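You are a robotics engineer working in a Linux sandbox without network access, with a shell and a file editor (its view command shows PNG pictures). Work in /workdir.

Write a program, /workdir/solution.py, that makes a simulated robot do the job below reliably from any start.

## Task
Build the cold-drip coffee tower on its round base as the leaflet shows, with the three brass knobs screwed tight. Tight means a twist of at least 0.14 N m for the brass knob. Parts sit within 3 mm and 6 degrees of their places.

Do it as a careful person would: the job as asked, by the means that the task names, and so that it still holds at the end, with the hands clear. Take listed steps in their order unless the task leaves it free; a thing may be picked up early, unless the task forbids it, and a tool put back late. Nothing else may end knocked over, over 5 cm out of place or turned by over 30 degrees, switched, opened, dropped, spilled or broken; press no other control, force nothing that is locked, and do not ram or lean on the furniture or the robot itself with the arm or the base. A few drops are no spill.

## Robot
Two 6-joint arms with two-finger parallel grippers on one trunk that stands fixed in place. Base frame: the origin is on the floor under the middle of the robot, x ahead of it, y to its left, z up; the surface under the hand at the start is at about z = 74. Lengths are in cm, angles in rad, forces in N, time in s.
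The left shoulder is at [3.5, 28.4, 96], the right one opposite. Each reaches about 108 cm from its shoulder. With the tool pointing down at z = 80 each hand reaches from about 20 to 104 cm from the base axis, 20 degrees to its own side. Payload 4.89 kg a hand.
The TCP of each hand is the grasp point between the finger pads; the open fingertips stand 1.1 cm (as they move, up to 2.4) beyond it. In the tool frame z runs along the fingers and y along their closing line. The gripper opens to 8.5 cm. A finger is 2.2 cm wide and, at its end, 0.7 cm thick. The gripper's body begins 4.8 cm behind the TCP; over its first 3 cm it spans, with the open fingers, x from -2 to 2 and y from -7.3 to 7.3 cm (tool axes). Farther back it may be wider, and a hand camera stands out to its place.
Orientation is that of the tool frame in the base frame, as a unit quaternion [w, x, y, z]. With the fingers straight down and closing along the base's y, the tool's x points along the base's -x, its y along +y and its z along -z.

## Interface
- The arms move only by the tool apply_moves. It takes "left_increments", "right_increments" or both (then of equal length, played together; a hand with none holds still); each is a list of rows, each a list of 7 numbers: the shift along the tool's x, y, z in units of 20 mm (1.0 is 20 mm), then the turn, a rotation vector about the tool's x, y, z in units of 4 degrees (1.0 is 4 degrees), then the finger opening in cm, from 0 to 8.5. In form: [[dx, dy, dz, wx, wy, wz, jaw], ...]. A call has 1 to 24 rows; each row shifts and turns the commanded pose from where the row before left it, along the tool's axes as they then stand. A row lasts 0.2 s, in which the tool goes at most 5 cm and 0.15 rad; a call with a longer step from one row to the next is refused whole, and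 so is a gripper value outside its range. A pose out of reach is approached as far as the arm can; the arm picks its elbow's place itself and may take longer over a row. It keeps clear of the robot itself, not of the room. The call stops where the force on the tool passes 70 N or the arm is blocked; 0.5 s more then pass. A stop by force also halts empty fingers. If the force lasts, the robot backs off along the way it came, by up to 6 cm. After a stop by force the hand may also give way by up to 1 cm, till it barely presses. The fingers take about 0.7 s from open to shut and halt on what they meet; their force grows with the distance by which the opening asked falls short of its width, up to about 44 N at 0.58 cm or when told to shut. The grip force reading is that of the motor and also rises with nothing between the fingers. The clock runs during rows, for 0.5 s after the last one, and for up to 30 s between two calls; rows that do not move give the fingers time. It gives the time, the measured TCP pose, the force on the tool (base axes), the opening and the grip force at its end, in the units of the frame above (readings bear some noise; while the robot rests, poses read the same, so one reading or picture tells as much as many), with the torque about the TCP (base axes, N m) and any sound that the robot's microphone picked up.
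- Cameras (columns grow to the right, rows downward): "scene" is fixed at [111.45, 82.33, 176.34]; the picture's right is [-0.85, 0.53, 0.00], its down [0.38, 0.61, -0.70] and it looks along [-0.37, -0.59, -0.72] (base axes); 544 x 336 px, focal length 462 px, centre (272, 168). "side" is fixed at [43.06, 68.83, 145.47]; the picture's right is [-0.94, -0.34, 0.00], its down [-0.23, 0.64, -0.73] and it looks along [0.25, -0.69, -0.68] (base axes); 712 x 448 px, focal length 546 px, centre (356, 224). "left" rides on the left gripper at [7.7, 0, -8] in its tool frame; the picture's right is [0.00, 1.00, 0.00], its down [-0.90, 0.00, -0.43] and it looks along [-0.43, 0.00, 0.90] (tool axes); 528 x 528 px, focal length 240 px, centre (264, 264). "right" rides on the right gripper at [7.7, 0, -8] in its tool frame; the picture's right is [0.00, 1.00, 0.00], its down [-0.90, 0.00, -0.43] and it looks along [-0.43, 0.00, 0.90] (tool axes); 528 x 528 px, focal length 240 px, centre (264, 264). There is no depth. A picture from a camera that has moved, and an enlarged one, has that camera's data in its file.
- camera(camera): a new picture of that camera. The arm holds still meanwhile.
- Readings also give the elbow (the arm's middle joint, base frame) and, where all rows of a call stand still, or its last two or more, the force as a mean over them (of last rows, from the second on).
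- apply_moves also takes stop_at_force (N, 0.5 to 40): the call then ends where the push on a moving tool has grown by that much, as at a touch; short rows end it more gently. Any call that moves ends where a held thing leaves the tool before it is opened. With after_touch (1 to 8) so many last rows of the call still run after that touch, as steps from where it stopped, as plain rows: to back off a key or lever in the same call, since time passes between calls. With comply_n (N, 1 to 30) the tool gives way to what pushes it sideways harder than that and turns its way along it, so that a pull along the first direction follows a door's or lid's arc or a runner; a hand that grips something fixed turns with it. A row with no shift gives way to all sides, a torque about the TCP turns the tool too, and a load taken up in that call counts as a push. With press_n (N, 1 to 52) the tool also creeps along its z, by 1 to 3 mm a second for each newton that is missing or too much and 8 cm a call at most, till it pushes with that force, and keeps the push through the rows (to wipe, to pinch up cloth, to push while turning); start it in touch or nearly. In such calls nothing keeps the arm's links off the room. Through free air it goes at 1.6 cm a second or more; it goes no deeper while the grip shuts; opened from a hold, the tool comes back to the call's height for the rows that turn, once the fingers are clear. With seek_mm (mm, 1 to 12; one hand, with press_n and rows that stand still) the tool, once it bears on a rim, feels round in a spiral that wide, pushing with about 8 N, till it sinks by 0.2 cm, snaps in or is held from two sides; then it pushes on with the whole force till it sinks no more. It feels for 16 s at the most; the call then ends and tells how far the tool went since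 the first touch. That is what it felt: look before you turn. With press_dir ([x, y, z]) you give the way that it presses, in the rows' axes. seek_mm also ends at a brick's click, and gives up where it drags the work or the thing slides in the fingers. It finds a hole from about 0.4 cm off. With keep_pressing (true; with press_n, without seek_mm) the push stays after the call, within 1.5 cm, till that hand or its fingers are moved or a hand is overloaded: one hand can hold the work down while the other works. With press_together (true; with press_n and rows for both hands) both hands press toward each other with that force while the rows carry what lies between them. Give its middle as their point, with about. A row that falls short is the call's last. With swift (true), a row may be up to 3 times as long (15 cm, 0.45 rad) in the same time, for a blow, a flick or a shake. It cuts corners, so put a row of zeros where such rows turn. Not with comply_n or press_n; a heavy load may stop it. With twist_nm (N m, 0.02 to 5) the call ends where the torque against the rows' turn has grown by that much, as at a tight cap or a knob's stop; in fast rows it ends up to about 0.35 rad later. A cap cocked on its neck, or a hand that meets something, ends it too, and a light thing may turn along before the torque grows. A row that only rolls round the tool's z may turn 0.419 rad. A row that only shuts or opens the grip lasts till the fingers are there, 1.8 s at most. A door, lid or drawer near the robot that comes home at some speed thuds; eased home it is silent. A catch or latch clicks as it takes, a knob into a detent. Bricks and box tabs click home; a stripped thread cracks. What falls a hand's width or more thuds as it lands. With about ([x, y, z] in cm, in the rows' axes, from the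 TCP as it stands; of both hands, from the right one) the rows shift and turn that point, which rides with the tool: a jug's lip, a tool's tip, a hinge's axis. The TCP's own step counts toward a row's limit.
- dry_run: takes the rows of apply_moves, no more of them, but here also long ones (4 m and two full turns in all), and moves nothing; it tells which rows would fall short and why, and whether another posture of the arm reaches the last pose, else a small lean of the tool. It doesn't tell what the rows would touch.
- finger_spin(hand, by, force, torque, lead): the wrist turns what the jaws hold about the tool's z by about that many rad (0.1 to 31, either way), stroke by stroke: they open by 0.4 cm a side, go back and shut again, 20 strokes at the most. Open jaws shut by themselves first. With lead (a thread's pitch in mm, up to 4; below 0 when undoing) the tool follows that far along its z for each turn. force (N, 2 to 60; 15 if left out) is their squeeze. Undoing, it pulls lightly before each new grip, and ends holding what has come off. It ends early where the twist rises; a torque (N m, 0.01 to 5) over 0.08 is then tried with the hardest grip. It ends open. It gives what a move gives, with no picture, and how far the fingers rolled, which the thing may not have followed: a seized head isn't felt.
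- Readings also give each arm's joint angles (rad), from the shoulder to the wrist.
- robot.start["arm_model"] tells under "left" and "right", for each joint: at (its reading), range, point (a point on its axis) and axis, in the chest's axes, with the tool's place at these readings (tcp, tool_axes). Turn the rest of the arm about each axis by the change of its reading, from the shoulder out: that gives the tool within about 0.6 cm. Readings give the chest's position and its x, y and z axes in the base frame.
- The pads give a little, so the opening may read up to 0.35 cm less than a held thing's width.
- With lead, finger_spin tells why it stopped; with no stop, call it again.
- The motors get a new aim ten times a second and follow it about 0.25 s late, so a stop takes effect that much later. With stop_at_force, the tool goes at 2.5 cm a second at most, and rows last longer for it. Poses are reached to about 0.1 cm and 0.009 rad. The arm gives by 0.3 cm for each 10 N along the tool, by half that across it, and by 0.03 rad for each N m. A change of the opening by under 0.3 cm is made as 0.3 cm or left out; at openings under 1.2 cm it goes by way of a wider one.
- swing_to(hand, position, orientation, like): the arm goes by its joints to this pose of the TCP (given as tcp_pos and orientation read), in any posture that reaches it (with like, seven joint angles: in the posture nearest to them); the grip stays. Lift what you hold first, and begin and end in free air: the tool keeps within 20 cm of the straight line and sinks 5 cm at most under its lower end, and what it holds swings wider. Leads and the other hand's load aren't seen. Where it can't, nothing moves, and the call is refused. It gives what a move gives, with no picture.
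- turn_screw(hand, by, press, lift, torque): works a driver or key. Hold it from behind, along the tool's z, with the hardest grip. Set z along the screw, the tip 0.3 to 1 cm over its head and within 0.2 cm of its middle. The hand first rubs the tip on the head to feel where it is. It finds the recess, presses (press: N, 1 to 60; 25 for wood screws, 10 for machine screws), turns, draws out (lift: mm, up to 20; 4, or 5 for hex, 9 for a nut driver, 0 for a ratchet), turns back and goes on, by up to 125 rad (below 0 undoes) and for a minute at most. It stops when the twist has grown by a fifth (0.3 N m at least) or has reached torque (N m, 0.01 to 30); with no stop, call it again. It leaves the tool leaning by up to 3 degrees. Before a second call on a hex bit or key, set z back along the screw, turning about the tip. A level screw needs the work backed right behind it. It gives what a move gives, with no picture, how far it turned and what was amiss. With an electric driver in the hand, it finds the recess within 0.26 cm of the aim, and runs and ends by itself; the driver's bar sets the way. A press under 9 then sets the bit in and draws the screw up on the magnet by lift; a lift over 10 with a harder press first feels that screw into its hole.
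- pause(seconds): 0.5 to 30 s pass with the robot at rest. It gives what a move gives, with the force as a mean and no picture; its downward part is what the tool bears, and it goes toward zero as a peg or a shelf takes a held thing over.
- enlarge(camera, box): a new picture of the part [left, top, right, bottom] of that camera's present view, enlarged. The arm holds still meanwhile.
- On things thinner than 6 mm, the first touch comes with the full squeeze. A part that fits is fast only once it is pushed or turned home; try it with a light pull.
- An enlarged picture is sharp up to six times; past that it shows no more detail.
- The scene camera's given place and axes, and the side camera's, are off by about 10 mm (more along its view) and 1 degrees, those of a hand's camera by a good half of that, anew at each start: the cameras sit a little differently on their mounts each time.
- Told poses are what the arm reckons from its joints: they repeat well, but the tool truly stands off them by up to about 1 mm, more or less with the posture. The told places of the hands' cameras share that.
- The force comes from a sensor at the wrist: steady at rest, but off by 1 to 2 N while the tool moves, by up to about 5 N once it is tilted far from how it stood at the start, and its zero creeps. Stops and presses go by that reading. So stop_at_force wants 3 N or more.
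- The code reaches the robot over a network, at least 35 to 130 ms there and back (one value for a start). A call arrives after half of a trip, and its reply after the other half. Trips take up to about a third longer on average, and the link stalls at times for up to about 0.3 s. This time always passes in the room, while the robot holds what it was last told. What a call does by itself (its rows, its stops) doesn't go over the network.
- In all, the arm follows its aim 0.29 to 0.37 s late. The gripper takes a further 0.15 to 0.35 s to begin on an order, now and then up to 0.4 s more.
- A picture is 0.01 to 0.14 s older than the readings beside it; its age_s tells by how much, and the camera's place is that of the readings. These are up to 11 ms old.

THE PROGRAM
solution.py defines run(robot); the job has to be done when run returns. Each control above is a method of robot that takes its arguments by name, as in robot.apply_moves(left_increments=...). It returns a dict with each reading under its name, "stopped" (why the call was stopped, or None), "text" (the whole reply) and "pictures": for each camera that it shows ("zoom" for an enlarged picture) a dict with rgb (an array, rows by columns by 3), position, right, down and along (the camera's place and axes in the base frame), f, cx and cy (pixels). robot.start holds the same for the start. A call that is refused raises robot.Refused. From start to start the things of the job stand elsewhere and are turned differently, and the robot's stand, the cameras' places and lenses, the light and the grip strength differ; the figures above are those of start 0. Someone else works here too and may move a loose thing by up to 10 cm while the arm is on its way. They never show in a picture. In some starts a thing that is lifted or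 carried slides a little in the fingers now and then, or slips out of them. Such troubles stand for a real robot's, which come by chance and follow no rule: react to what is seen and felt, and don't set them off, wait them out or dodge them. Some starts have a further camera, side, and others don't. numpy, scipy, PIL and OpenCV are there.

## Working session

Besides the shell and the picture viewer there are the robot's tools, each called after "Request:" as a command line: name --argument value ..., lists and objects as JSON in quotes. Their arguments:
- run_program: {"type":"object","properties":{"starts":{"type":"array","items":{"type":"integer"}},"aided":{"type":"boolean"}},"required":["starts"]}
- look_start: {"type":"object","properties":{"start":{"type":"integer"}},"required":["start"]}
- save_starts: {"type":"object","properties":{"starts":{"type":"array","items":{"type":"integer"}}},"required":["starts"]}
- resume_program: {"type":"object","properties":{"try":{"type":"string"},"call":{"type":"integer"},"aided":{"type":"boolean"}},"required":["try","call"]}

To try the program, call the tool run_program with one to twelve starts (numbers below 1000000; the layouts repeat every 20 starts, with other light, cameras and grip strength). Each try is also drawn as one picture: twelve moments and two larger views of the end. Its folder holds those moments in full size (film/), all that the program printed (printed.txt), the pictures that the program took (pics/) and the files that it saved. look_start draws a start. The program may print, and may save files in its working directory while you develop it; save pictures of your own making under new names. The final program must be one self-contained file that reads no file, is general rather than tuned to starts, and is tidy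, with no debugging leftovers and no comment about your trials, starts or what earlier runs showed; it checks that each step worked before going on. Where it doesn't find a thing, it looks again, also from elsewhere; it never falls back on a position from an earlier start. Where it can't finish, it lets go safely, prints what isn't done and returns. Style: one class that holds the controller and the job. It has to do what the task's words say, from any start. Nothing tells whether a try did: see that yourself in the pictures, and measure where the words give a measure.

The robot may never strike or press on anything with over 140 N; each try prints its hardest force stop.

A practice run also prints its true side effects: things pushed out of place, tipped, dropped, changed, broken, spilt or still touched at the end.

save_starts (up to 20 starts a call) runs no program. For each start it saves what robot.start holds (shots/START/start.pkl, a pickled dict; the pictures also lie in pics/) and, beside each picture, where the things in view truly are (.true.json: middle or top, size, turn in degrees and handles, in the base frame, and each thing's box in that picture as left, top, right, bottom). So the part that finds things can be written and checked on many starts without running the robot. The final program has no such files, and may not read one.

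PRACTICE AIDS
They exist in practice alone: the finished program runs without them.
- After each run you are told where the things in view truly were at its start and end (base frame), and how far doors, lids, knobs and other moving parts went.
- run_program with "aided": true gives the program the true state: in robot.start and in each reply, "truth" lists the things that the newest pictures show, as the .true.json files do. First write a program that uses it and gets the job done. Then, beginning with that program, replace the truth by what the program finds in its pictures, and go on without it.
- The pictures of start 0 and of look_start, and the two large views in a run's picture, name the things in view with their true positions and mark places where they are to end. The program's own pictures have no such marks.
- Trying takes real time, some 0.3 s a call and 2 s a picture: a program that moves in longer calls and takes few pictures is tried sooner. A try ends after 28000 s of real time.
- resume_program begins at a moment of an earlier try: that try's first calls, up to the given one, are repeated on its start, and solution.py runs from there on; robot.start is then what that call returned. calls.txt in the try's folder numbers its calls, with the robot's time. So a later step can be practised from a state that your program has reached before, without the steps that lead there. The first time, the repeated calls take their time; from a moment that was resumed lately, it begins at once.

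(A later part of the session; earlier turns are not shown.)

View /workdir/v/a.png

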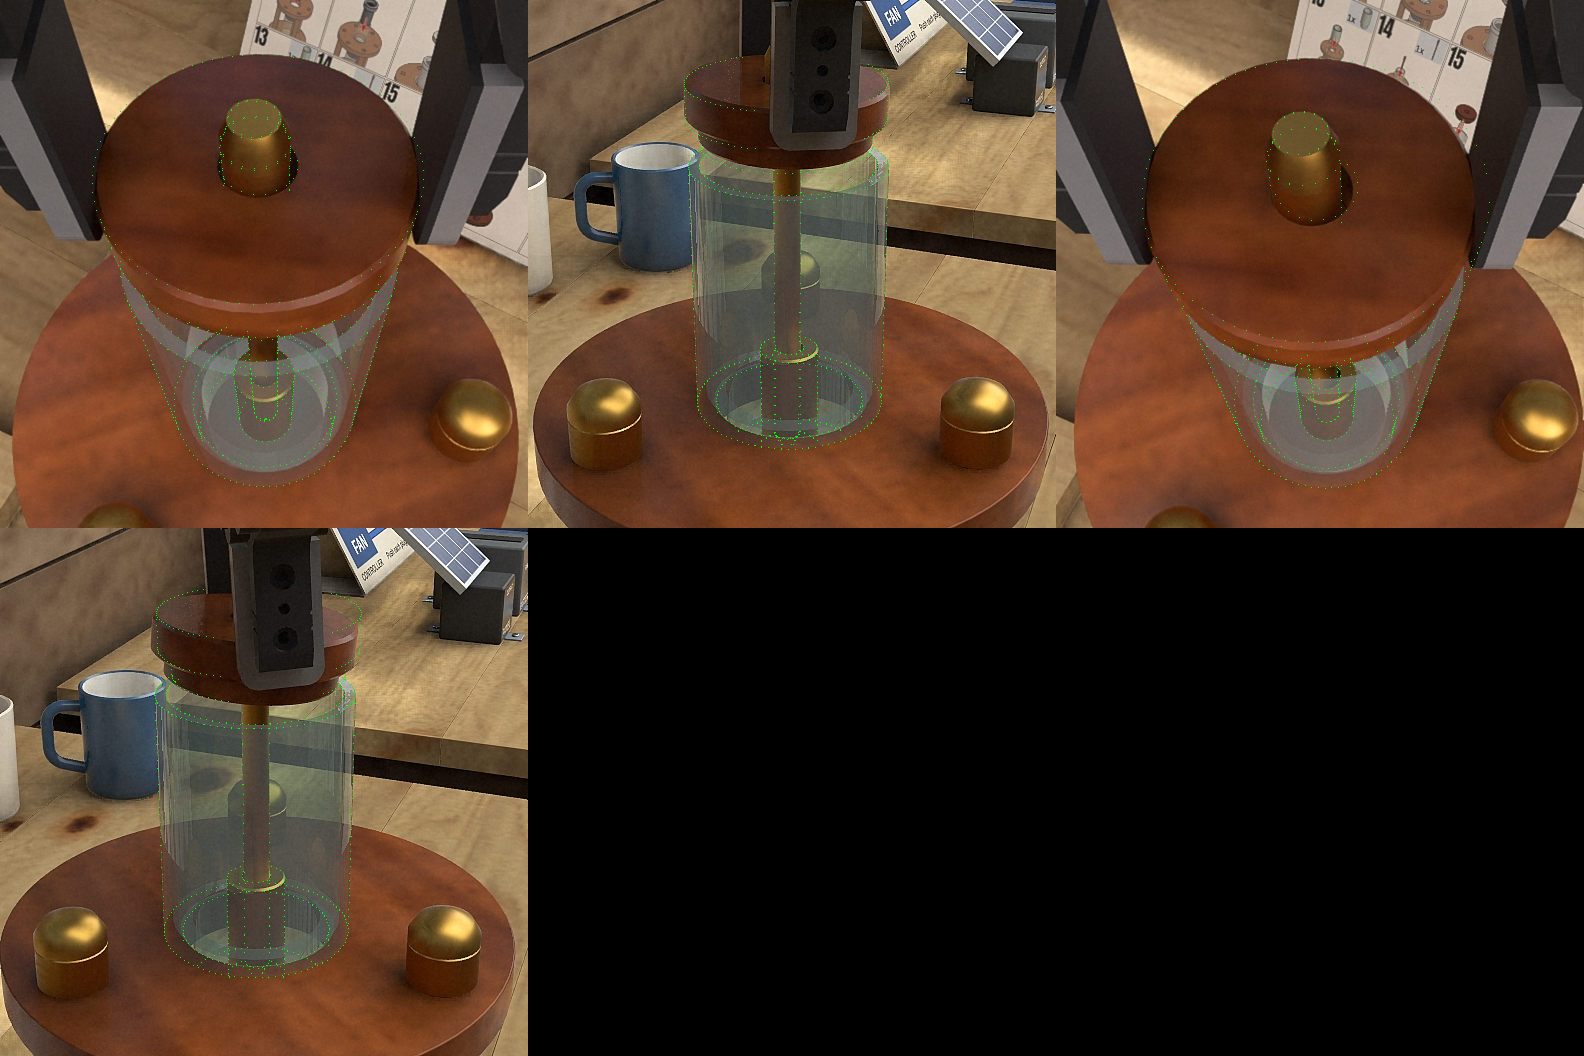

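```bash
cd /workdir && ls && wc -l src/* && cat src/50_builder.py
```

```text
__pycache__
build.sh
dev.py
drops.py
dv.py
e1.py
e2.py
e3.py
e4.py
e5.py
e71.py
e72.py
e73.py
e74.py
e75.py
e_a.py
ed.py
ends.py
glass.pkl
j1.py
j2.py
lg.py
lib0.py
mc.py
meas.py
mk.sh
mont.py
off.py
pics
prof.py
rec.sh
refine.py
res.py
runs
s1.py
s2.py
s3.py
s4.py
s5.py
shots
sm.sh
solution.py
src
src_ctx10
src_ctx4
src_ctx6
src_ctx7
src_ctx8
src_ctx9
start0
t1.py
t100.py
t101.py
t102.py
t103.py
t104.py
t105.py
t110.py
t111.py
t112.py
t113.py
t114.py
t115.py
t116.py
t117.py
t118.py
t119.py
t120.py
t121.py
t122.py
t123.py
t124.py
t125.py
t2.py
t3.py
t71.py
t72.py
t73.py
t74.py
t75.py
t76.py
t77.py
t78.py
t79.py
t80.py
t81.py
t82.py
t90.py
t91.py
t92.py
t93.py
t94.py
t95.py
t96.py
t97.py
t98.py
t99.py
t_all.py
t_ba.py
t_cal.py
t_det.py
t_m2.py
t_ortho.py
t_v.py
tools_m.py
v
    94 src/10_head.py
   160 src/20_shapes.py
   488 src/30_vision.py
   175 src/35_strays.py
   297 src/40_hand.py
   944 src/50_builder.py
  2158 total


# ---------------------------------------------------------------- the job

SURE = 0.3                                      # the trust from which a sighting counts
LIKELY, CERTAIN = 0.38, 0.55                    # the trusts from which a search counts a sighting, and ends
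MARGIN = 2.5                                    # kept from everything on the way
SURVEYS = ((57, 0), (64, -8), (48, 6))          # x and y of the rows of views over the table
STANDING = (0.4, 0.4, 0.01, 1e-4, 1e-4, 0.05)   # priors for fit
LEANING = (0.4, 0.4, 0.1, 0.05, 0.05, 0.05)
IN_TOWER = (0.3, 0.3, 0.1, 1e-4, 1e-4, 0.02)
LOOSE = (0.3, 0.3, 0.3, 0.04, 0.04, 0.04)
FIXED = (1e-4,) * 6
AROUND = [upright(radius * radial(angle + 9 * radius), twist * np.cos(angle))   # how a part that catches is tried
          for radius, twist, count in ((0, 0, 2), (0.07, 0, 6), (0, 0.014, 2), (0.14, 0, 8), (0.22, 0, 10))
          for angle in socket_angles(count)]
WATCH_YAW = {"left": -1.3, "right": 1.3}
THREAD_PITCH = 0.1
ATTEMPTS = 10                                   # at each step
TIGHT = 0.2                                     # N m, for the knobs


def pose_in(picture):
    axes = np.array([picture["right"], picture["down"], picture["along"]]).T
    return pose_of(picture["position"], Rotation.from_matrix(axes).as_matrix())


def viewpoint(hand, target, yaw, elevation, distance):
    """The tool pose from which a hand's camera faces a target; lower, if the arm cannot reach that."""
    for elevation in np.arange(elevation, 0, -0.05):
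        axes = tool_axes(yaw, np.pi / 2 - CAMERA_PITCH - elevation)
        eye = target - distance * (np.cos(elevation) * radial(yaw) - np.sin(elevation) * Z)
        pose = pose_of(eye - axes @ CAMERA_PLACE, axes)
        if spare_reach(hand, pose)[0] > 1.5:
            break
    return pose


def standing(part):
    """A support with its prior and that prior's frame, for a joint fit. Posts stay where they were seen before
    a shelf hid them."""
    return part, FIXED if part.form.squares else LOOSE if part.name == "valve stem" else IN_TOWER, part.pose


def is_certain(sighting):
    return sighting.trust > CERTAIN - 0.13 * sighting.form.glass


def is_cocked(part):
    return lean_of(part.pose) > (0.035 if part.form.sockets else 0.07)


def has_fallen(part):
    return lean_of(part.pose) > 0.3 and not part.form.sockets


class TowerBuilder:
    """Finds the parts with the hand cameras and sets them one by one: one hand works, the other watches.

    A step that goes wrong raises RuntimeError; the builder then takes stock and goes on from what it finds.
    """

    def __init__(self, robot):
        self.robot, self.reading = robot, robot.start
        self.aim = {hand: self.tool(hand) for hand in HANDS}
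        self.jaw = dict.fromkeys(HANDS, WIDE_OPEN)
        self.held = dict.fromkeys(HANDS)
        self.mount = dict.fromkeys(HANDS, np.eye(4))
        self.table_tint, self.clutter = {}, None
        self.middle = np.mean([self.aim[hand][1, 3] for hand in HANDS])
        self.tower = {}                         # the parts that are in place, by step number
        self.loose, self.rack, self.failed_grips = [], [], []
        self.wary = False                       # whether the arms go slowly and stop at a touch

    def built(self, *others):
        return [*self.tower.values(), *others]

    def things(self):
        return self.built(*self.loose, *self.rack)

    def steps_left(self):
        return [step for step in STEPS[1:] if step.number not in self.tower]

    def over_tower(self, place):
        return norm((place - self.tower[0].pose[:3, 3])[:2]) < SHAPES["base"].radius

    # ------------------------------------------------------------ moving

    def tool(self, hand):
        w, *vector = self.reading[hand + "_orientation"]
        return pose_of(self.reading[hand + "_tcp_pos"], Rotation.from_quat([*vector, w]).as_matrix())

    def gap(self, hand):
        return min(self.reading[hand + "_finger_gap"], WIDE_OPEN)

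    def balls(self, hand):
        return arm_balls(hand, self.tool(hand), self.gap(hand))

    def play(self, hand, poses, **options):
        """Takes a hand through poses, the first of which is its present aim; tells whether nothing stopped it."""
        rows = rows_through([*poses, poses[-1]], self.jaw[hand])
        for first in range(0, len(rows), 24):
            self.reading = self.robot.apply_moves(**{hand + "_increments": rows[first:first + 24]}, **options)
            cut_short = self.reading["stopped"] or "out of reach" in self.reading["text"]
            if cut_short:
                break
        self.aim[hand] = self.tool(hand) if cut_short or "press_n" in options else poses[-1]
        part = self.held[hand]
        if part and (self.gap(hand) < HOLDS[part.name].width - 0.6 or "left the tool" in self.reading["text"]):
            self.held[hand] = None
            raise RuntimeError(f"the {part.name} slipped out of the fingers")
        return not self.reading["stopped"]

    def move(self, hand, *goals):
        """Moves a hand through free air on straight legs."""
        poses = [self.aim[hand]]
        for goal in goals:
            poses += between(hand, poses[-1], goal, 4.5, eased=True)[1:]
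        if not self.play(hand, poses, **({"stop_at_force": 15.0} if self.wary else {})):
            self.wary = True
            raise RuntimeError(f"the {hand} arm was stopped on its way")
        if norm((self.tool(hand) - poses[-1])[:3, 3]) > 3:
            raise RuntimeError(f"the {hand} arm fell short of its goal")
        miss = inverse(self.tool(hand)) @ self.aim[hand]
        if norm(miss[:3, 3]) > 0.15 or norm(turn_vector(miss)) > 0.012:
            self.aim[hand] = self.tool(hand)

    def rise(self, hand, height):
        """Lifts a hand with what it holds, or off what it has let go, no further than its arm reaches."""
        while height > 0.5 and spare_reach(hand, shifted(self.aim[hand], height * Z))[0] < 0.2:
            height -= 0.5
        self.move(hand, shifted(self.aim[hand], height * Z) if self.held[hand] else drawn_back(self.aim[hand], height))

    def feel(self, hand, goal, step, force):
        """Takes a hand to a pose, or till it touches something; tells whether it went all the way."""
        return self.play(hand, between(hand, self.aim[hand], goal, step), stop_at_force=force)

    def feel_down(self, hand, depth, step, force):
        return self.feel(hand, shifted(self.aim[hand], -depth * Z), step, force)

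    def press(self, hand, force, poses=None):
        """Presses down with a hand, where it is or on its way through poses."""
        down = (-Z @ self.aim[hand][:3, :3]).tolist()
        self.play(hand, poses or [self.aim[hand]] * 5, press_n=force, press_dir=down)

    def steer(self, hand, goal):
        """Brings the held part to a pose, and makes up for what the arm then misses it by."""
        in_tool = self.held[hand].in_tool
        self.feel(hand, goal @ inverse(in_tool), 0.4, 8.0)
        for _ in range(3):
            miss = (goal - self.tool(hand) @ in_tool)[:3, 3]
            if norm(miss[:2]) > 0.035 and norm(miss) < 0.4 and not self.reading["stopped"]:
                self.play(hand, [self.aim[hand], shifted(self.aim[hand], 0.8 * miss)])

    def set_jaw(self, hand, gap):
        self.jaw[hand] = float(min(gap, WIDE_OPEN))
        self.play(hand, [self.aim[hand]])

    def travel(self, hand, goal, jaw=None):
        """Takes a hand to a pose, and its fingers to an opening: on the way, unless they start in a tight spot."""
        jaw = self.jaw[hand] if jaw is None else jaw
        here, there = self.room(hand, [self.aim[hand], goal], jaw)
        if there < -0.5:
            raise RuntimeError(f"there is no room for the {hand} hand")
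        if here > 0.8:
            self.jaw[hand] = jaw
        way = next((way for way in self.ways_to(hand, goal) if not self.meets_itself(hand, way.poses)), None)
        if not way:
            raise RuntimeError(f"there is no clear way for the {hand} hand")
        self.move(hand, *way.stops)
        if self.jaw[hand] != jaw:
            self.set_jaw(hand, jaw)

    def room(self, hand, poses, gap):
        """How far an arm and what it holds would be from everything else, for each of poses."""
        part = self.held[hand]
        load = carry(part.in_tool, part.form.edges[::9, :3]) if part else ()
        return clearance(*arm_balls(hand, poses, gap, load), self.things(), self.balls(OTHER[hand]))

    def can_stand(self, hand, pose, margin):
        """Whether an arm has a margin of reach and of room at a pose."""
        room = clearance(*arm_balls(hand, pose, self.gap(hand)), self.things(), self.balls(OTHER[hand]))
        return min(room[0], spare_reach(hand, pose)[0]) > margin

    def way_through(self, hand, stops):
        """A way with whether it can be gone at all, and by how much it keeps clearer of everything than it should."""
        poses = np.array([p for leg in zip([self.aim[hand], *stops], stops) for p in between(hand, *leg, 2.0)])
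        gaps, reach = self.room(hand, poses, max(self.gap(hand), self.jaw[hand])), spare_reach(hand, poses)
        wanted = np.min([gaps[i] - 0.1 + 0.25 * norm(poses[:, :3, 3] - poses[i, :3, 3]) for i in (0, -1)], 0)
        slack = min((gaps - np.minimum(wanted, MARGIN)).min(), 3 * (reach.min() - min(1.0, reach[0], reach[-1])))
        passable = gaps.min() > min(0.2, wanted.min() - 0.2) and slack > -3
        return Record(stops=stops, poses=poses, slack=slack, passable=passable)

    def ways_to(self, hand, goal):
        """Ways to a pose: those that keep well clear of everything, the lowest first, and then the tighter ones."""
        tight = []
        for vias in detours(hand, (self.aim[hand], goal)):
            way = self.way_through(hand, [*vias, goal])
            if way.slack >= 0:
                yield way
            elif way.passable:
                tight.append(way)
        yield from sorted(tight, key=lambda way: -way.slack)

    def meets_itself(self, hand, poses):
        """Whether the robot would be in its own arm's way, were that to go through poses."""
        rows = rows_through([self.aim[hand], *poses[::-(len(poses) // 24 + 1)][::-1]], self.jaw[hand])
        return "would meet" in self.robot.dry_run(**{hand + "_increments": rows})["text"]

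    def bring_near(self, hand):
        """Carries the held part low to the side of the tower, so that it goes up far from the table's edge."""
        for stops in low_ways(hand, self.aim[hand], self.tower[0].pose[:3, 3]):
            shaft = [shifted(stops[-1], height * Z) for height in range(0, 30, 2)]
            roomy = self.room(hand, shaft, self.gap(hand)).min() > MARGIN and spare_reach(hand, stops[-1])[0] > 2
            way = roomy and self.way_through(hand, stops)
            if way and way.slack >= 0 and not self.meets_itself(hand, way.poses):
                self.move(hand, *stops)
                return

    def rest(self, hands=HANDS):
        """Takes empty hands well away from the tower, each to its own side."""
        for hand in hands:
            if not self.held[hand]:
                self.travel(hand, pose_of((55, self.middle + 36 * SIDE[hand], TABLE + 42), DOWN))

    def watch_pose(self, hand, height):
        target = np.array([*self.tower[0].pose[:2, 3], height])
        above = max(14.0, TABLE + 29 - height)
        return viewpoint(hand, target, WATCH_YAW[hand], np.arctan2(above, 33), np.hypot(above, 33))

    def watch(self, hand, height):
        """Puts a hand out of the way, at its own side, where its camera faces the tower at a height."""
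        pose = self.watch_pose(hand, height)
        if norm(pose[:3, 3] - self.aim[hand][:3, 3]) > 3:
            self.travel(hand, pose, WIDE_OPEN)

    # ------------------------------------------------------------ looking

    def look(self, hand, points=None, box=(0, 0, PICTURE_SIZE, PICTURE_SIZE)):
        """A view from a hand's camera, enlarged to take in points or a box of its picture."""
        if points is not None:
            eye = Record(pose=self.tool(hand) @ CAMERA @ self.mount[hand], f=FOCAL_LENGTH, middle=PICTURE_SIZE / 2)
            pixels = np.clip(project(eye, points), 0, PICTURE_SIZE)
            size = int(np.clip(np.ptp(pixels, axis=0).max(), PICTURE_SIZE / 6, PICTURE_SIZE))
            corner = np.clip((pixels.min(0) + pixels.max(0) - size) // 2, 0, PICTURE_SIZE - size)
            box = (*corner, *(corner + size))
        picture = self.robot.enlarge(camera=hand, box=[int(edge) for edge in box])["pictures"]["zoom"]
        return Record(hand=hand, image=colour_planes(picture["rgb"]), told=pose_in(picture),
                      pose=pose_in(picture) @ self.mount[hand], f=picture["f"],
                      middle=np.array([picture["cx"], picture["cy"]]), tool=self.tool(hand), gap=self.gap(hand),
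                      other_arm=self.balls(OTHER[hand]), table=self.table_tint.get(hand))

    def look_at(self, hand, parts, border):
        points = np.vstack([carry(part.pose, part.form.edges[:, :3]) for part in parts])
        return self.look(hand, np.vstack([points + nudge for nudge in ball_round(0, border)]))

    def survey(self, x, y):
        """Views of the whole table from high above, in a row across it."""
        def station(hand, offset):
            place = np.array([x, self.middle + y + offset, TABLE + 51])
            poses = [pose_of(place - back * X, tool_axes(0, 0.14)) for back in range(20)]
            return next((pose for pose in poses if spare_reach(hand, pose)[0] > 1.5), poses[-1])

        views = []
        self.travel("left", station("left", 38), WIDE_OPEN)
        for hand, offsets in (("right", (-12, -30, -48)), ("left", (38, 22, 6))):
            for offset in offsets:
                self.travel(hand, station(hand, offset), WIDE_OPEN)
                views.append(self.look(hand, box=(110, 0, 418, 308)))
            tint = self.table_tint.setdefault(hand, table_tint(views[-3:], level_grid((72, self.middle), (18, 50))))
< truncated lines 386-769 >
...-------------------------------- handling

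    def on_stud(self, part):
        """Whether a part is a knob that has taken a thread, so that it must not be pulled."""
        tips = [carry(post.pose, (post.form.height - 0.6) * Z) for post in named(self.built(), "short post")]
        return part.name == "knob" and any(norm(part.pose[:3, 3] - tip) < 0.7 for tip in tips)

    def pick(self, plan):
        """Takes hold of a loose part."""
        hand, part = plan.hand, plan.part
        hover = hover_height(part, part.pose @ plan.grip)
        self.travel(hand, drawn_back(part.pose @ plan.grip, hover), plan.opening)
        there = self.refit(hand, part)
        if there:
            self.move(hand, drawn_back(part.pose @ plan.grip, hover))
        self.loose = without(self.loose, part)
        if not there:
            raise RuntimeError(f"the {part.name} is not where it was")
        if self.feel(hand, part.pose @ plan.grip, 0.5, 6.0) and self.refit(hand, part):
            self.feel(hand, part.pose @ plan.grip, 0.3, 6.0)
        if norm((part.pose @ plan.grip - self.tool(hand))[:3, 3]) < 0.25 and part.trust > SURE:
            part.in_tool, part.origin = inverse(plan.grip), part.pose
            self.set_jaw(hand, 0.0)
            if HOLDS[part.name].width - 0.4 < self.gap(hand) < 1.07 * HOLDS[part.name].width:
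                self.held[hand] = part
                return
        self.failed_grips.append(part.pose @ plan.grip)
        raise RuntimeError(f"the fingers did not get hold of the {part.name}")

    def lift(self, hand):
        """Lifts the held part clear of the table, the rack or the tower."""
        part = self.held[hand]
        part.pose, step = self.tool(hand) @ part.in_tool, last_step_for(part.name)
        if self.over_tower(middle_of(part)) and not has_fallen(part):
            seat = seat_on(built_up(self.tower, step), step)
            self.rise(hand, np.clip(carry_height(step) + (seat - part.pose)[2, 3], 0.5, carry_height(step)))
        else:
            self.rise(hand, 4.0)

    def let_go(self, hand, part):
        self.held[hand] = None
        self.set_jaw(hand, HOLDS[part.name].width + 1.0)
        self.rise(hand, hover_height(part, self.aim[hand]))

    def set_down(self, hand, goal):
        """Puts the held part on the table or in the rack, and sees how it ends up."""
        part = self.held[hand]
        racked = in_rack(part.name) and lean_of(goal) < 0.1
        self.travel(hand, shifted(goal @ inverse(part.in_tool), 3.5 * Z))
        for offset in AROUND[1:]:
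            self.steer(hand, shifted(goal @ offset, 3.0 * Z))
            self.feel_down(hand, 3.8, 0.2, 4.0)
            if not racked or (self.tool(hand) @ part.in_tool - goal)[2, 3] < 0.6:
                break
        part.pose, self.wary = goal, False
        self.loose.append(part)
        self.let_go(hand, part)
        if not (racked and self.refit(hand, part)):
            self.rise(hand, 10.0)
            self.find_again(part)

    def put_back(self, hand):
        """Sets the held part down where it came from, or else on a free place just as it hangs in the fingers."""
        part, self.wary = self.held[hand], True
        self.lift(hand)
        hanging = [resting(part.form, tool_axes(yaw, 0) @ part.in_tool[:3, :3], spot)
                   for spot, yaw in product(self.free_spots(part), socket_angles(12))]
        self.set_down(hand, self.best_goal(hand, 3.0, ways_round(part.form, part.origin), hanging[:48], hanging))

    def drag(self, part):
        """Draws a lying part into the open under the shut fingertips; tells whether it found a way."""
        plan = has_fallen(part) and self.plan_drag(part)
        if not plan:
            return False
        hand = plan.hand
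        self.watch(OTHER[hand], TABLE)
        self.travel(hand, shifted(plan.tool, 2.0 * Z), 0.0)
        self.feel_down(hand, 3.0, 0.2, 4.0)
        self.press(hand, 5.0, between(hand, self.aim[hand], shifted(self.aim[hand], plan.shift), 0.5))
        self.rise(hand, 12.0)
        part.pose = shifted(part.pose, plan.shift)
        self.find_again(part)
        return True

    def over(self, hand, step, height):
        """The pose upright over its seat, or over the top of its guide, that is nearest to the held part's."""
        part, goal = self.held[hand], shifted(seat_on(self.tower, step), height * Z)
        for guide in named(self.built(), step.guide) if height > step.catches[0] else ():
            goal[:2, 3] = carry(guide.pose, guide.form.height * Z)[:2]
        off = yaw_of(inverse(goal) @ self.tool(hand) @ part.in_tool)
        return goal @ upright(0 * Z, off - wrap(off, 2 * np.pi / symmetry(part.form)) if symmetry(part.form) else off)

    def over_seat(self, hand, step):
        return (self.tool(hand) @ self.held[hand].in_tool - seat_on(self.tower, step))[2, 3]

    def align(self, hand, step, height, widely):
        """Brings the held part upright over its seat, by sight."""
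        part = self.held[hand]
        for _ in range(4):
            self.measure(hand, step, widely)
            goal = self.over(hand, step, height)
            error, widely = inverse(part.pose) @ goal, False
            if norm(error[:3, 3]) < 0.4 and norm(turn_vector(error)) < 0.02:
                return
            if not self.can_stand(hand, goal @ inverse(part.in_tool), -0.4):
                raise RuntimeError(f"the {part.name} has swung too far in the fingers")
            self.feel(hand, goal @ inverse(part.in_tool), 0.4, 8.0)

    def enter(self, hand, step, level):
        """Eases the held part past a level at which it can catch; if it does, tries round about."""
        part = self.held[hand]
        for count, offset in enumerate(AROUND):
            self.align(hand, step, level + 0.7, widely=count > 0 or level == step.catches[0])
            self.steer(hand, self.over(hand, step, level + 0.3) @ offset)
            passed = self.feel_down(hand, 1.3 if level > 2 else 0.9, 0.06, 5.0)
            if part.form.sockets or step.name == "knob" and self.over_seat(hand, step) > step.home:
                self.measure(hand, step, widely=True)
            if (passed or self.over_seat(hand, step) < step.home) and not is_cocked(part):
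                return
            self.rise(hand, max(level + 0.6 - self.over_seat(hand, step), 0.4))
        raise RuntimeError(f"the {step.name} would not enter its seat")

    def insert(self, hand, step, goal):
        """Brings the held part over its seat, lowers it in, and pushes it home if it sticks."""
        above = shifted(goal @ inverse(self.held[hand].in_tool), carry_height(step) * Z)
        self.lift(hand)
        if above[2, 3] > self.aim[hand][2, 3] + 8:
            self.bring_near(hand)
        self.travel(hand, above)
        for level in step.catches:
            if self.over_seat(hand, step) > level + 0.9 and level != step.catches[0]:
                self.feel_down(hand, self.over_seat(hand, step) - level - 0.7, 0.3, 5.0)
            self.enter(hand, step, level)
        if self.over_seat(hand, step) > step.home - 0.1:
            self.feel_down(hand, self.over_seat(hand, step) + 0.4, 0.15, 5.0)
        for force, height in ((12.0, step.home - 0.1), (25.0, step.home)):
            if self.over_seat(hand, step) > height:
                self.press(hand, force)
        if self.over_seat(hand, step) > step.home:
            self.measure(hand, step, widely=True)
        if self.over_seat(hand, step) > step.home:
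            raise RuntimeError(f"the {step.name} would not go home")

    def screw(self, hand, step, grip):
        """Runs the held knob down its stud in long strokes of the wrist, then tightens it."""
        seat, height = seat_on(self.tower, step)[:3, 3], self.over_seat(hand, step)
        self.held[hand], first, spin = None, steering(hand, self.aim[hand])[5], steering(hand, grip)[5]
        yaws = heading(hand, seat) + np.linspace(2.6, -2.6, 14 if grip[2, 2] < -0.9999 else 38)
        yaws = [yaw for yaw in yaws if spare_reach(hand, upright(seat + height * Z, yaw - spin) @ grip)[0] > 0.6]
        stroke, sweep = [upright(seat, yaw - spin) @ grip for yaw in yaws], yaws[0] - yaws[-1]
        start = inverse(pose_of(seat)) @ self.aim[hand]
        angles = np.arange(0, min(2.5, sweep / 2, first - yaws[-1]), 0.14)
        poses = [upright(seat - 0.08 * Z, -angle) @ start for angle in angles]
        self.jaw[hand] = HOLDS["knob"].width - 0.2
        self.play(hand, [self.aim[hand]] * 2 + poses, twist_nm=0.1)
        for _ in range(int(70 / sweep)):
            level = [shifted(pose, height * Z) for pose in stroke]
            self.jaw[hand] = HOLDS["knob"].width + 1.0
            here = np.argmin([norm(turn_vector(inverse(pose) @ self.aim[hand])) for pose in level])
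            self.play(hand, [self.aim[hand], *between(hand, self.aim[hand], level[here], 1.0), *level[1:here][::-1]])
            self.move(hand, level[0])
            height = max(height - THREAD_PITCH * sweep / (2 * np.pi), -0.05)
            self.jaw[hand] = HOLDS["knob"].width - 0.2
            poses = [shifted(pose, height * Z) for pose in stroke]
            if not self.play(hand, [self.aim[hand]] * 2 + poses, twist_nm=0.1):
                break
            if self.gap(hand) < HOLDS["knob"].width - 0.12:
                raise RuntimeError("the knob came off its stud")
        self.set_jaw(hand, HOLDS["knob"].width + 1.0)
        self.move(hand, shifted(stroke[len(stroke) // 2], height * Z))
        for _ in range(3):
            self.reading = self.robot.finger_spin(hand=hand, by=12.0, force=15.0, torque=TIGHT, lead=10 * THREAD_PITCH)
            self.aim[hand] = self.tool(hand)
            if "torque" in (self.reading["stopped"] or ""):
                return
        raise RuntimeError("the knob would not get tight")

    def see_posts(self, plan, step):
        """Looks at the posts that are to carry a shelf, from where the hand will hold it."""
        posts = named(self.built(), step.support)
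        self.travel(plan.hand, shifted(plan.goal @ plan.grip, carry_height(step) * Z), WIDE_OPEN)
        view = self.look_at(plan.hand, posts, 0.8)
        for post in posts:
            pose, trust = fit([view], post.form, post.pose, STANDING, (0.3, 0.2, 0.15, 0.1),
                              screens=without(self.built(), post))
            post.pose = pose if trust > SURE else post.pose

    def build_in(self, plan, step):
        """Takes a step's part to its place in the tower, and checks that it sits there."""
        hand, part = plan.hand, plan.part
        self.watch(OTHER[hand], plan.goal[2, 3])
        if part.form.sockets:
            self.see_posts(plan, step)
        self.pick(plan)
        try:
            if not self.on_stud(part):
                self.insert(hand, step, plan.goal)
        except RuntimeError:
            if not self.held[hand]:
                raise
            self.wary = True
            self.lift(hand)
            self.find_tower()
            self.watch(OTHER[hand], plan.goal[2, 3])
            goals = ways_round(part.form, pose_of(seat_on(self.tower, step)[:3, 3], plan.goal[:3, :3]))
            self.insert(hand, step, self.best_goal(hand, carry_height(step), goals[:1], goals))
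        part.pose = self.over(hand, step, 0.0)
        if step.name == "knob":
            self.screw(hand, step, plan.grip)
        self.let_go(hand, part)
        self.check(hand, part, step)
        if step.number not in self.tower:
            raise RuntimeError(f"the {part.name} does not sit in its place")
        self.wary = False

    def advance(self, step):
        """Builds a step's part in; if no hand can, moves it, or what is next to it, to a better place."""
        parts = named(self.loose, step.name)
        if not parts:
            raise RuntimeError(f"the {step.name} was not found")
        if SHAPES[step.name].sockets:
            self.confirm()
        astray = [part for part in parts if has_fallen(part) or self.over_tower(middle_of(part))]
        for group in (astray, without(parts, *astray)):
            plans = [plan for part in group if (plan := self.plan_step(part, step))]
            if plans:
                return self.build_in(max(plans, key=lambda plan: plan.grade), step)
            if any(self.relocate(part) for part in group):
                return None
        others = sorted(without(self.loose, *parts), key=lambda other: gap_between(other, parts[0]))
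        in_the_way = [other for other in others[:2] if gap_between(other, parts[0]) < other.form.height + 4]
        if not any(self.relocate(other) for other in in_the_way):
            self.loose = without(self.loose, *parts)
            raise RuntimeError(f"neither hand can take the {step.name} to its place")

    # ------------------------------------------------------------ the whole

    def free_hands(self):
        """Puts down what the hands hold, and lifts them clear."""
        for hand in HANDS:
            if self.held[hand]:
                self.put_back(hand)
            elif self.jaw[hand] < WIDE_OPEN:
                if self.jaw[hand] < self.gap(hand) - 0.1 or self.gap(hand) < 1:
                    self.set_jaw(hand, max(self.gap(hand) + 1.0, 3.0))
                self.rise(hand, 5.0)

    def take_stock(self):
        """Frees the hands, looks the tower over, and finds what has gone astray."""
        self.free_hands()
        self.find_tower()
        self.inspect()
        self.find_parts(None, self.search)
        name = self.steps_left()[0].name
        if not named(self.loose, name):
            raise LookupError(f"the {name} is nowhere to be seen")
        self.make_room()

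    def build(self):
        views, attempts, troubled = self.find_base(), [0] * len(STEPS), False
        while self.steps_left():
            step = self.steps_left()[0]
            attempts[step.number] += 1
            if attempts[step.number] > ATTEMPTS:
                raise RuntimeError(f"the {step.name} could not be built in")
            try:
                if troubled:
                    self.take_stock()
                elif not self.loose:
                    self.find_parts(views, self.read_layout)
                    self.make_room()
                troubled = False
                self.advance(self.steps_left()[0])
                if not self.steps_left():
                    self.confirm()
            except (RuntimeError, self.robot.Refused) as trouble:
                troubled = True
                print(f"Looking again: {trouble}.")

    def run(self):
        for stage in (self.build, self.free_hands, self.rest):
            try:
                stage()
            except (RuntimeError, LookupError, ValueError, self.robot.Refused) as trouble:
                print(f"Stopped: {trouble}.")
        names = [step.name for step in self.steps_left()]
        print(f"Not built in: {', '.join(names)}." if names else "The tower is built and its knobs are tight.")


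def run(robot):
    TowerBuilder(robot).run()
```

```bash
cd /workdir && sed -n 228,440p src/50_builder.py
```

```text
        above = max(14.0, TABLE + 29 - height)
        return viewpoint(hand, target, WATCH_YAW[hand], np.arctan2(above, 33), np.hypot(above, 33))

    def watch(self, hand, height):
        """Puts a hand out of the way, at its own side, where its camera faces the tower at a height."""
        pose = self.watch_pose(hand, height)
        if norm(pose[:3, 3] - self.aim[hand][:3, 3]) > 3:
            self.travel(hand, pose, WIDE_OPEN)

    # ------------------------------------------------------------ looking

    def look(self, hand, points=None, box=(0, 0, PICTURE_SIZE, PICTURE_SIZE)):
        """A view from a hand's camera, enlarged to take in points or a box of its picture."""
        if points is not None:
            eye = Record(pose=self.tool(hand) @ CAMERA @ self.mount[hand], f=FOCAL_LENGTH, middle=PICTURE_SIZE / 2)
            pixels = np.clip(project(eye, points), 0, PICTURE_SIZE)
            size = int(np.clip(np.ptp(pixels, axis=0).max(), PICTURE_SIZE / 6, PICTURE_SIZE))
            corner = np.clip((pixels.min(0) + pixels.max(0) - size) // 2, 0, PICTURE_SIZE - size)
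            box = (*corner, *(corner + size))
        picture = self.robot.enlarge(camera=hand, box=[int(edge) for edge in box])["pictures"]["zoom"]
        return Record(hand=hand, image=colour_planes(picture["rgb"]), told=pose_in(picture),
                      pose=pose_in(picture) @ self.mount[hand], f=picture["f"],
                      middle=np.array([picture["cx"], picture["cy"]]), tool=self.tool(hand), gap=self.gap(hand),
                      other_arm=self.balls(OTHER[hand]), table=self.table_tint.get(hand))

    def look_at(self, hand, parts, border):
        points = np.vstack([carry(part.pose, part.form.edges[:, :3]) for part in parts])
        return self.look(hand, np.vstack([points + nudge for nudge in ball_round(0, border)]))

    def survey(self, x, y):
        """Views of the whole table from high above, in a row across it."""
        def station(hand, offset):
            place = np.array([x, self.middle + y + offset, TABLE + 51])
            poses = [pose_of(place - back * X, tool_axes(0, 0.14)) for back in range(20)]
            return next((pose for pose in poses if spare_reach(hand, pose)[0] > 1.5), poses[-1])

        views = []
        self.travel("left", station("left", 38), WIDE_OPEN)
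        for hand, offsets in (("right", (-12, -30, -48)), ("left", (38, 22, 6))):
            for offset in offsets:
                self.travel(hand, station(hand, offset), WIDE_OPEN)
                views.append(self.look(hand, box=(110, 0, 418, 308)))
            tint = self.table_tint.setdefault(hand, table_tint(views[-3:], level_grid((72, self.middle), (18, 50))))
            for view in views[-3:]:
                view.table = tint
        return views

    def whole_table(self):
        return level_grid((70, self.middle - 5), (38, 72))

    def find_base(self):
        """Finds the base and calibrates both hand cameras on it; returns the views of the table."""
        for x, y in SURVEYS:
            views, grid = self.survey(x, y), self.whole_table()
            rough = {hand: sightings_of([view for view in views if view.hand == hand], "base", grid, TABLE, 3)
                     for hand in HANDS}
            if all(found and found[0][0] > SURE for found in rough.values()):
                bases = [self.calibrate(hand, rough[hand][0][1], views) for hand in HANDS]
                if all(base.trust > 0.6 for base in bases) and norm(bases[0].pose[:3, 3] - bases[1].pose[:3, 3]) < 0.6:
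                    self.tower = {0: bases[1]}
                    self.clutter = clutter_map(views, self.whole_table())
                    return views
        raise RuntimeError("the base was not found")

    def calibrate(self, hand, rough, survey):
        top = np.array([*rough[:2, 3], TABLE + SHAPES["base"].height])
        views = showing([view for view in survey if view.hand == hand], SHAPES["base"], rough)
        for yaw, elevation, distance in ((-1.3, 1.12, 32), (0, 0.8, 36), (0, 1.33, 32), (1.3, 1.12, 32)):
            self.travel(hand, viewpoint(hand, top, heading(hand, top) + yaw * SIDE[hand], elevation, distance))
            views.append(self.look(hand, top + 10.5 * radial(socket_angles(12))))
        self.middle = top[1]
        self.rest([hand])
        self.mount[hand], pose, quality = fit_mount(views, rough)
        for view in survey:
            view.pose = view.told @ self.mount[view.hand]
        return part_at("base", upright([*pose[:2, 3], TABLE], yaw_of(pose)), quality)

    def missing(self):
        """The parts of the steps to come whose places are not known."""
        names = [step.name for step in self.steps_left()]
        for part in self.loose:
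            names.remove(part.name)
        return names

    def is_free(self, part):
        rim = carry(part.pose, (part.form.radius - 0.6) * radial(socket_angles(12)) + part.form.height / 2 * Z)
        return all(norm(rim[:, :2] - thing.pose[:2, 3]).min() > thing.form.radius / (1.42 if thing.form.squares else 1)
                   for thing in self.things())

    def identify(self, views, grid):
        """Notes the missing parts that views show standing in a grid; returns the doubtful ones, the best first."""
        doubtful, found = [], [part_at(name, pose, trust) for name in set(self.missing()) if not in_rack(name)
                               for trust, pose in sightings_of(views, name, grid, TABLE, 3 if "shelf" in name else 6)]
        for part in sorted(found, key=lambda part: -part.trust):
            if part.name in self.missing() and self.is_free(part):
                (self.loose if part.trust > SURE else doubtful).append(part)
        return doubtful

    def read_layout(self, views, least):
        """Notes the rack and the parts as they were laid out, with a closer look at the doubtful ones."""
        grid = self.whole_table()
        if not self.rack:
            trust, blocks, parts = rack_parts(views, grid)
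            if trust > least:
                self.rack, self.loose = blocks, self.loose + parts
        for part in self.identify(views, grid):
            if part.trust > SURE / 3 and part.name in self.missing() and self.is_free(part):
                place = part.pose[:3, 3]
                self.identify(self.views_of(place, 6 + part.form.height / 2), level_grid(place[:2], (9, 9)))
        for part in self.loose:
            self.clutter[norm((grid - middle_of(part))[..., :2]) < spread_of(part) + 1] = bool(part.form.sockets)

    def views_of(self, place, radius):
        """Views of a place from three sides, with as little as can be in their way."""
        hand, target, views = "left" if place[1] > self.middle else "right", place + 2 * Z, []
        self.watch(OTHER[hand], TABLE + 20)
        facing = heading(hand, target) + 0.8 * np.clip((place[1] - self.middle) / 55, -1, 1) ** 3
        probes = target + 0.4 * radius * radial(socket_angles(8))

        def merit(pose):
            lines = sight_lines(probes, carry(pose, CAMERA_PLACE))
            depths = [depth_in(thing.form, carry(inverse(thing.pose), lines)) for thing in self.things()]
            return min(self.room(hand, pose, WIDE_OPEN)[0], MARGIN) - np.mean(np.max(depths, (0, 2)) > 0)

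        for side in (-1.1, 0.0, 1.1):
            poses = [viewpoint(hand, target, facing + side + aside, elevation, distance)
                     for distance, elevation, aside in product((38, 46, 54), (1.0, 1.25, 0.6), (0.0, -0.35, 0.35))]
            for pose in sorted(poses, key=merit, reverse=True):
                if self.can_stand(hand, pose, 1.0) and not self.meets_itself(hand, [pose]):
                    self.travel(hand, pose, WIDE_OPEN)
                    views.append(self.look(hand, ball_round(target, radius)))
                    break
        return views

    def look_near(self, name, place, offsets=(0 * Z,)):
        """The best sighting of a part, in any pose, near a place or near offsets from it."""
        views = self.views_of(place, 6 + max(SHAPES[name].height / 2, SHAPES[name].radius, *map(norm, offsets)))
        found = [stray_near(views, name, place + offset, self.things()) for offset in offsets if views]
        return surest([part_at(name, pose_of(place), 0.0), *found])

    def find_again(self, part):
        """Sees how a loose part lies that has just been moved."""
        self.loose = without(self.loose, part)
        part = self.look_near(part.name, place_under(part))
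        if part.trust < LIKELY:
            raise RuntimeError(f"the {part.name} did not stay where it was put")
        self.loose.append(part)

    def sightings(self, name, views):
        """Sightings of a part, one look after another: in the rack, where views of the table suggest, on shelves."""
        if in_rack(name) and self.rack:
            rack = self.rack[0].pose @ pose_of(-RACK_BLOCKS[0] * X)
            close = self.views_of(carry(rack, 5 * Z), 13.0)
            for pose in [rack @ pose_of(place) for kind, place in RACK if kind == name]:
                part = part_at(name, *fit(close, SHAPES[name], pose, LEANING, screens=self.things()))
                if not overlaps(part_at(name, pose), self.loose):
                    yield part
        for place in leads(views, SHAPES[name], self.whole_table(), self.clutter, self.things(), 3):
            yield self.look_near(name, place)
        for shelf in [thing for thing in (*self.built()[::-1], *self.loose) if thing.form.sockets]:
            yield self.look_near(name, carry(shelf.pose, shelf.form.height * Z), square_corners(4.0, 0 * Z))

    def search(self, views, least):
        """Notes the missing parts wherever and however they lie, starting from views of the table."""
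        for name in self.missing():
            best = part_at(name, None, 0.0)
            for part in self.sightings(name, views):
                best = surest((best, part))
                if is_certain(best):
                    break
            if best.trust > SURE and not is_certain(best):
                best = surest((best, self.look_near(name, place_under(best))))
            if best.trust > least:
                self.loose.append(best)

    def uncover(self):
        """Moves a propped-up shelf aside, if a low part is missing that may be under it; tells whether it did."""
        shelves = [part for part in self.loose if part.form.sockets and part.pose[2, 3] > TABLE + 0.4]
        low = any(SHAPES[name].height < 2.5 and not SHAPES[name].sockets for name in self.missing())
        return low and any(self.relocate(shelf) for shelf in shelves)

    def find_parts(self, views, find):
        """Looks till all parts of the steps to come are found: from several places, and under the shelves.

        find takes views of the table and the least trust that is to count, which is less for the last looks.
        """
        for attempt, station in enumerate((*SURVEYS, SURVEYS[0])):
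            if self.missing() and (attempt < len(SURVEYS) or self.uncover()):
                find(views or self.survey(*station), LIKELY if attempt < 2 else SURE)
                views = None
                if attempt == 1:
                    self.uncover()

    def refit(self, hand, part):
        """Takes a close look at a loose part; tells whether it is still there, as far as can be seen."""
        view, others = self.look_at(hand, [part], 1.5), without(self.things(), part)
        if open_share([view], part, others) < 0.35:
            return True
        if part.form.sockets:
            pose, part.trust = fit_shelf([view], part.form, part.pose, others)
        else:
            level = abs(body_of(part)[:, 2].min() - TABLE) < 0.1 or part.form.squares and not has_fallen(part)
            pose, part.trust = fit_sideways(view, part, STANDING if level else LEANING, REACHES, others)
        if part.trust > SURE:
            part.pose = pose
        return part.trust > SURE

    def find_tower(self):
        """Makes sure of where the base stands; if it has moved, finds it again with all that is on it."""
        base, views = self.tower[0], []
        for hand in (hand for hand in HANDS if not self.held[hand]):
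            self.watch(hand, TABLE + 12)
            views.append(self.look(hand, ball_round(base.pose[:3, 3], 18)))
```

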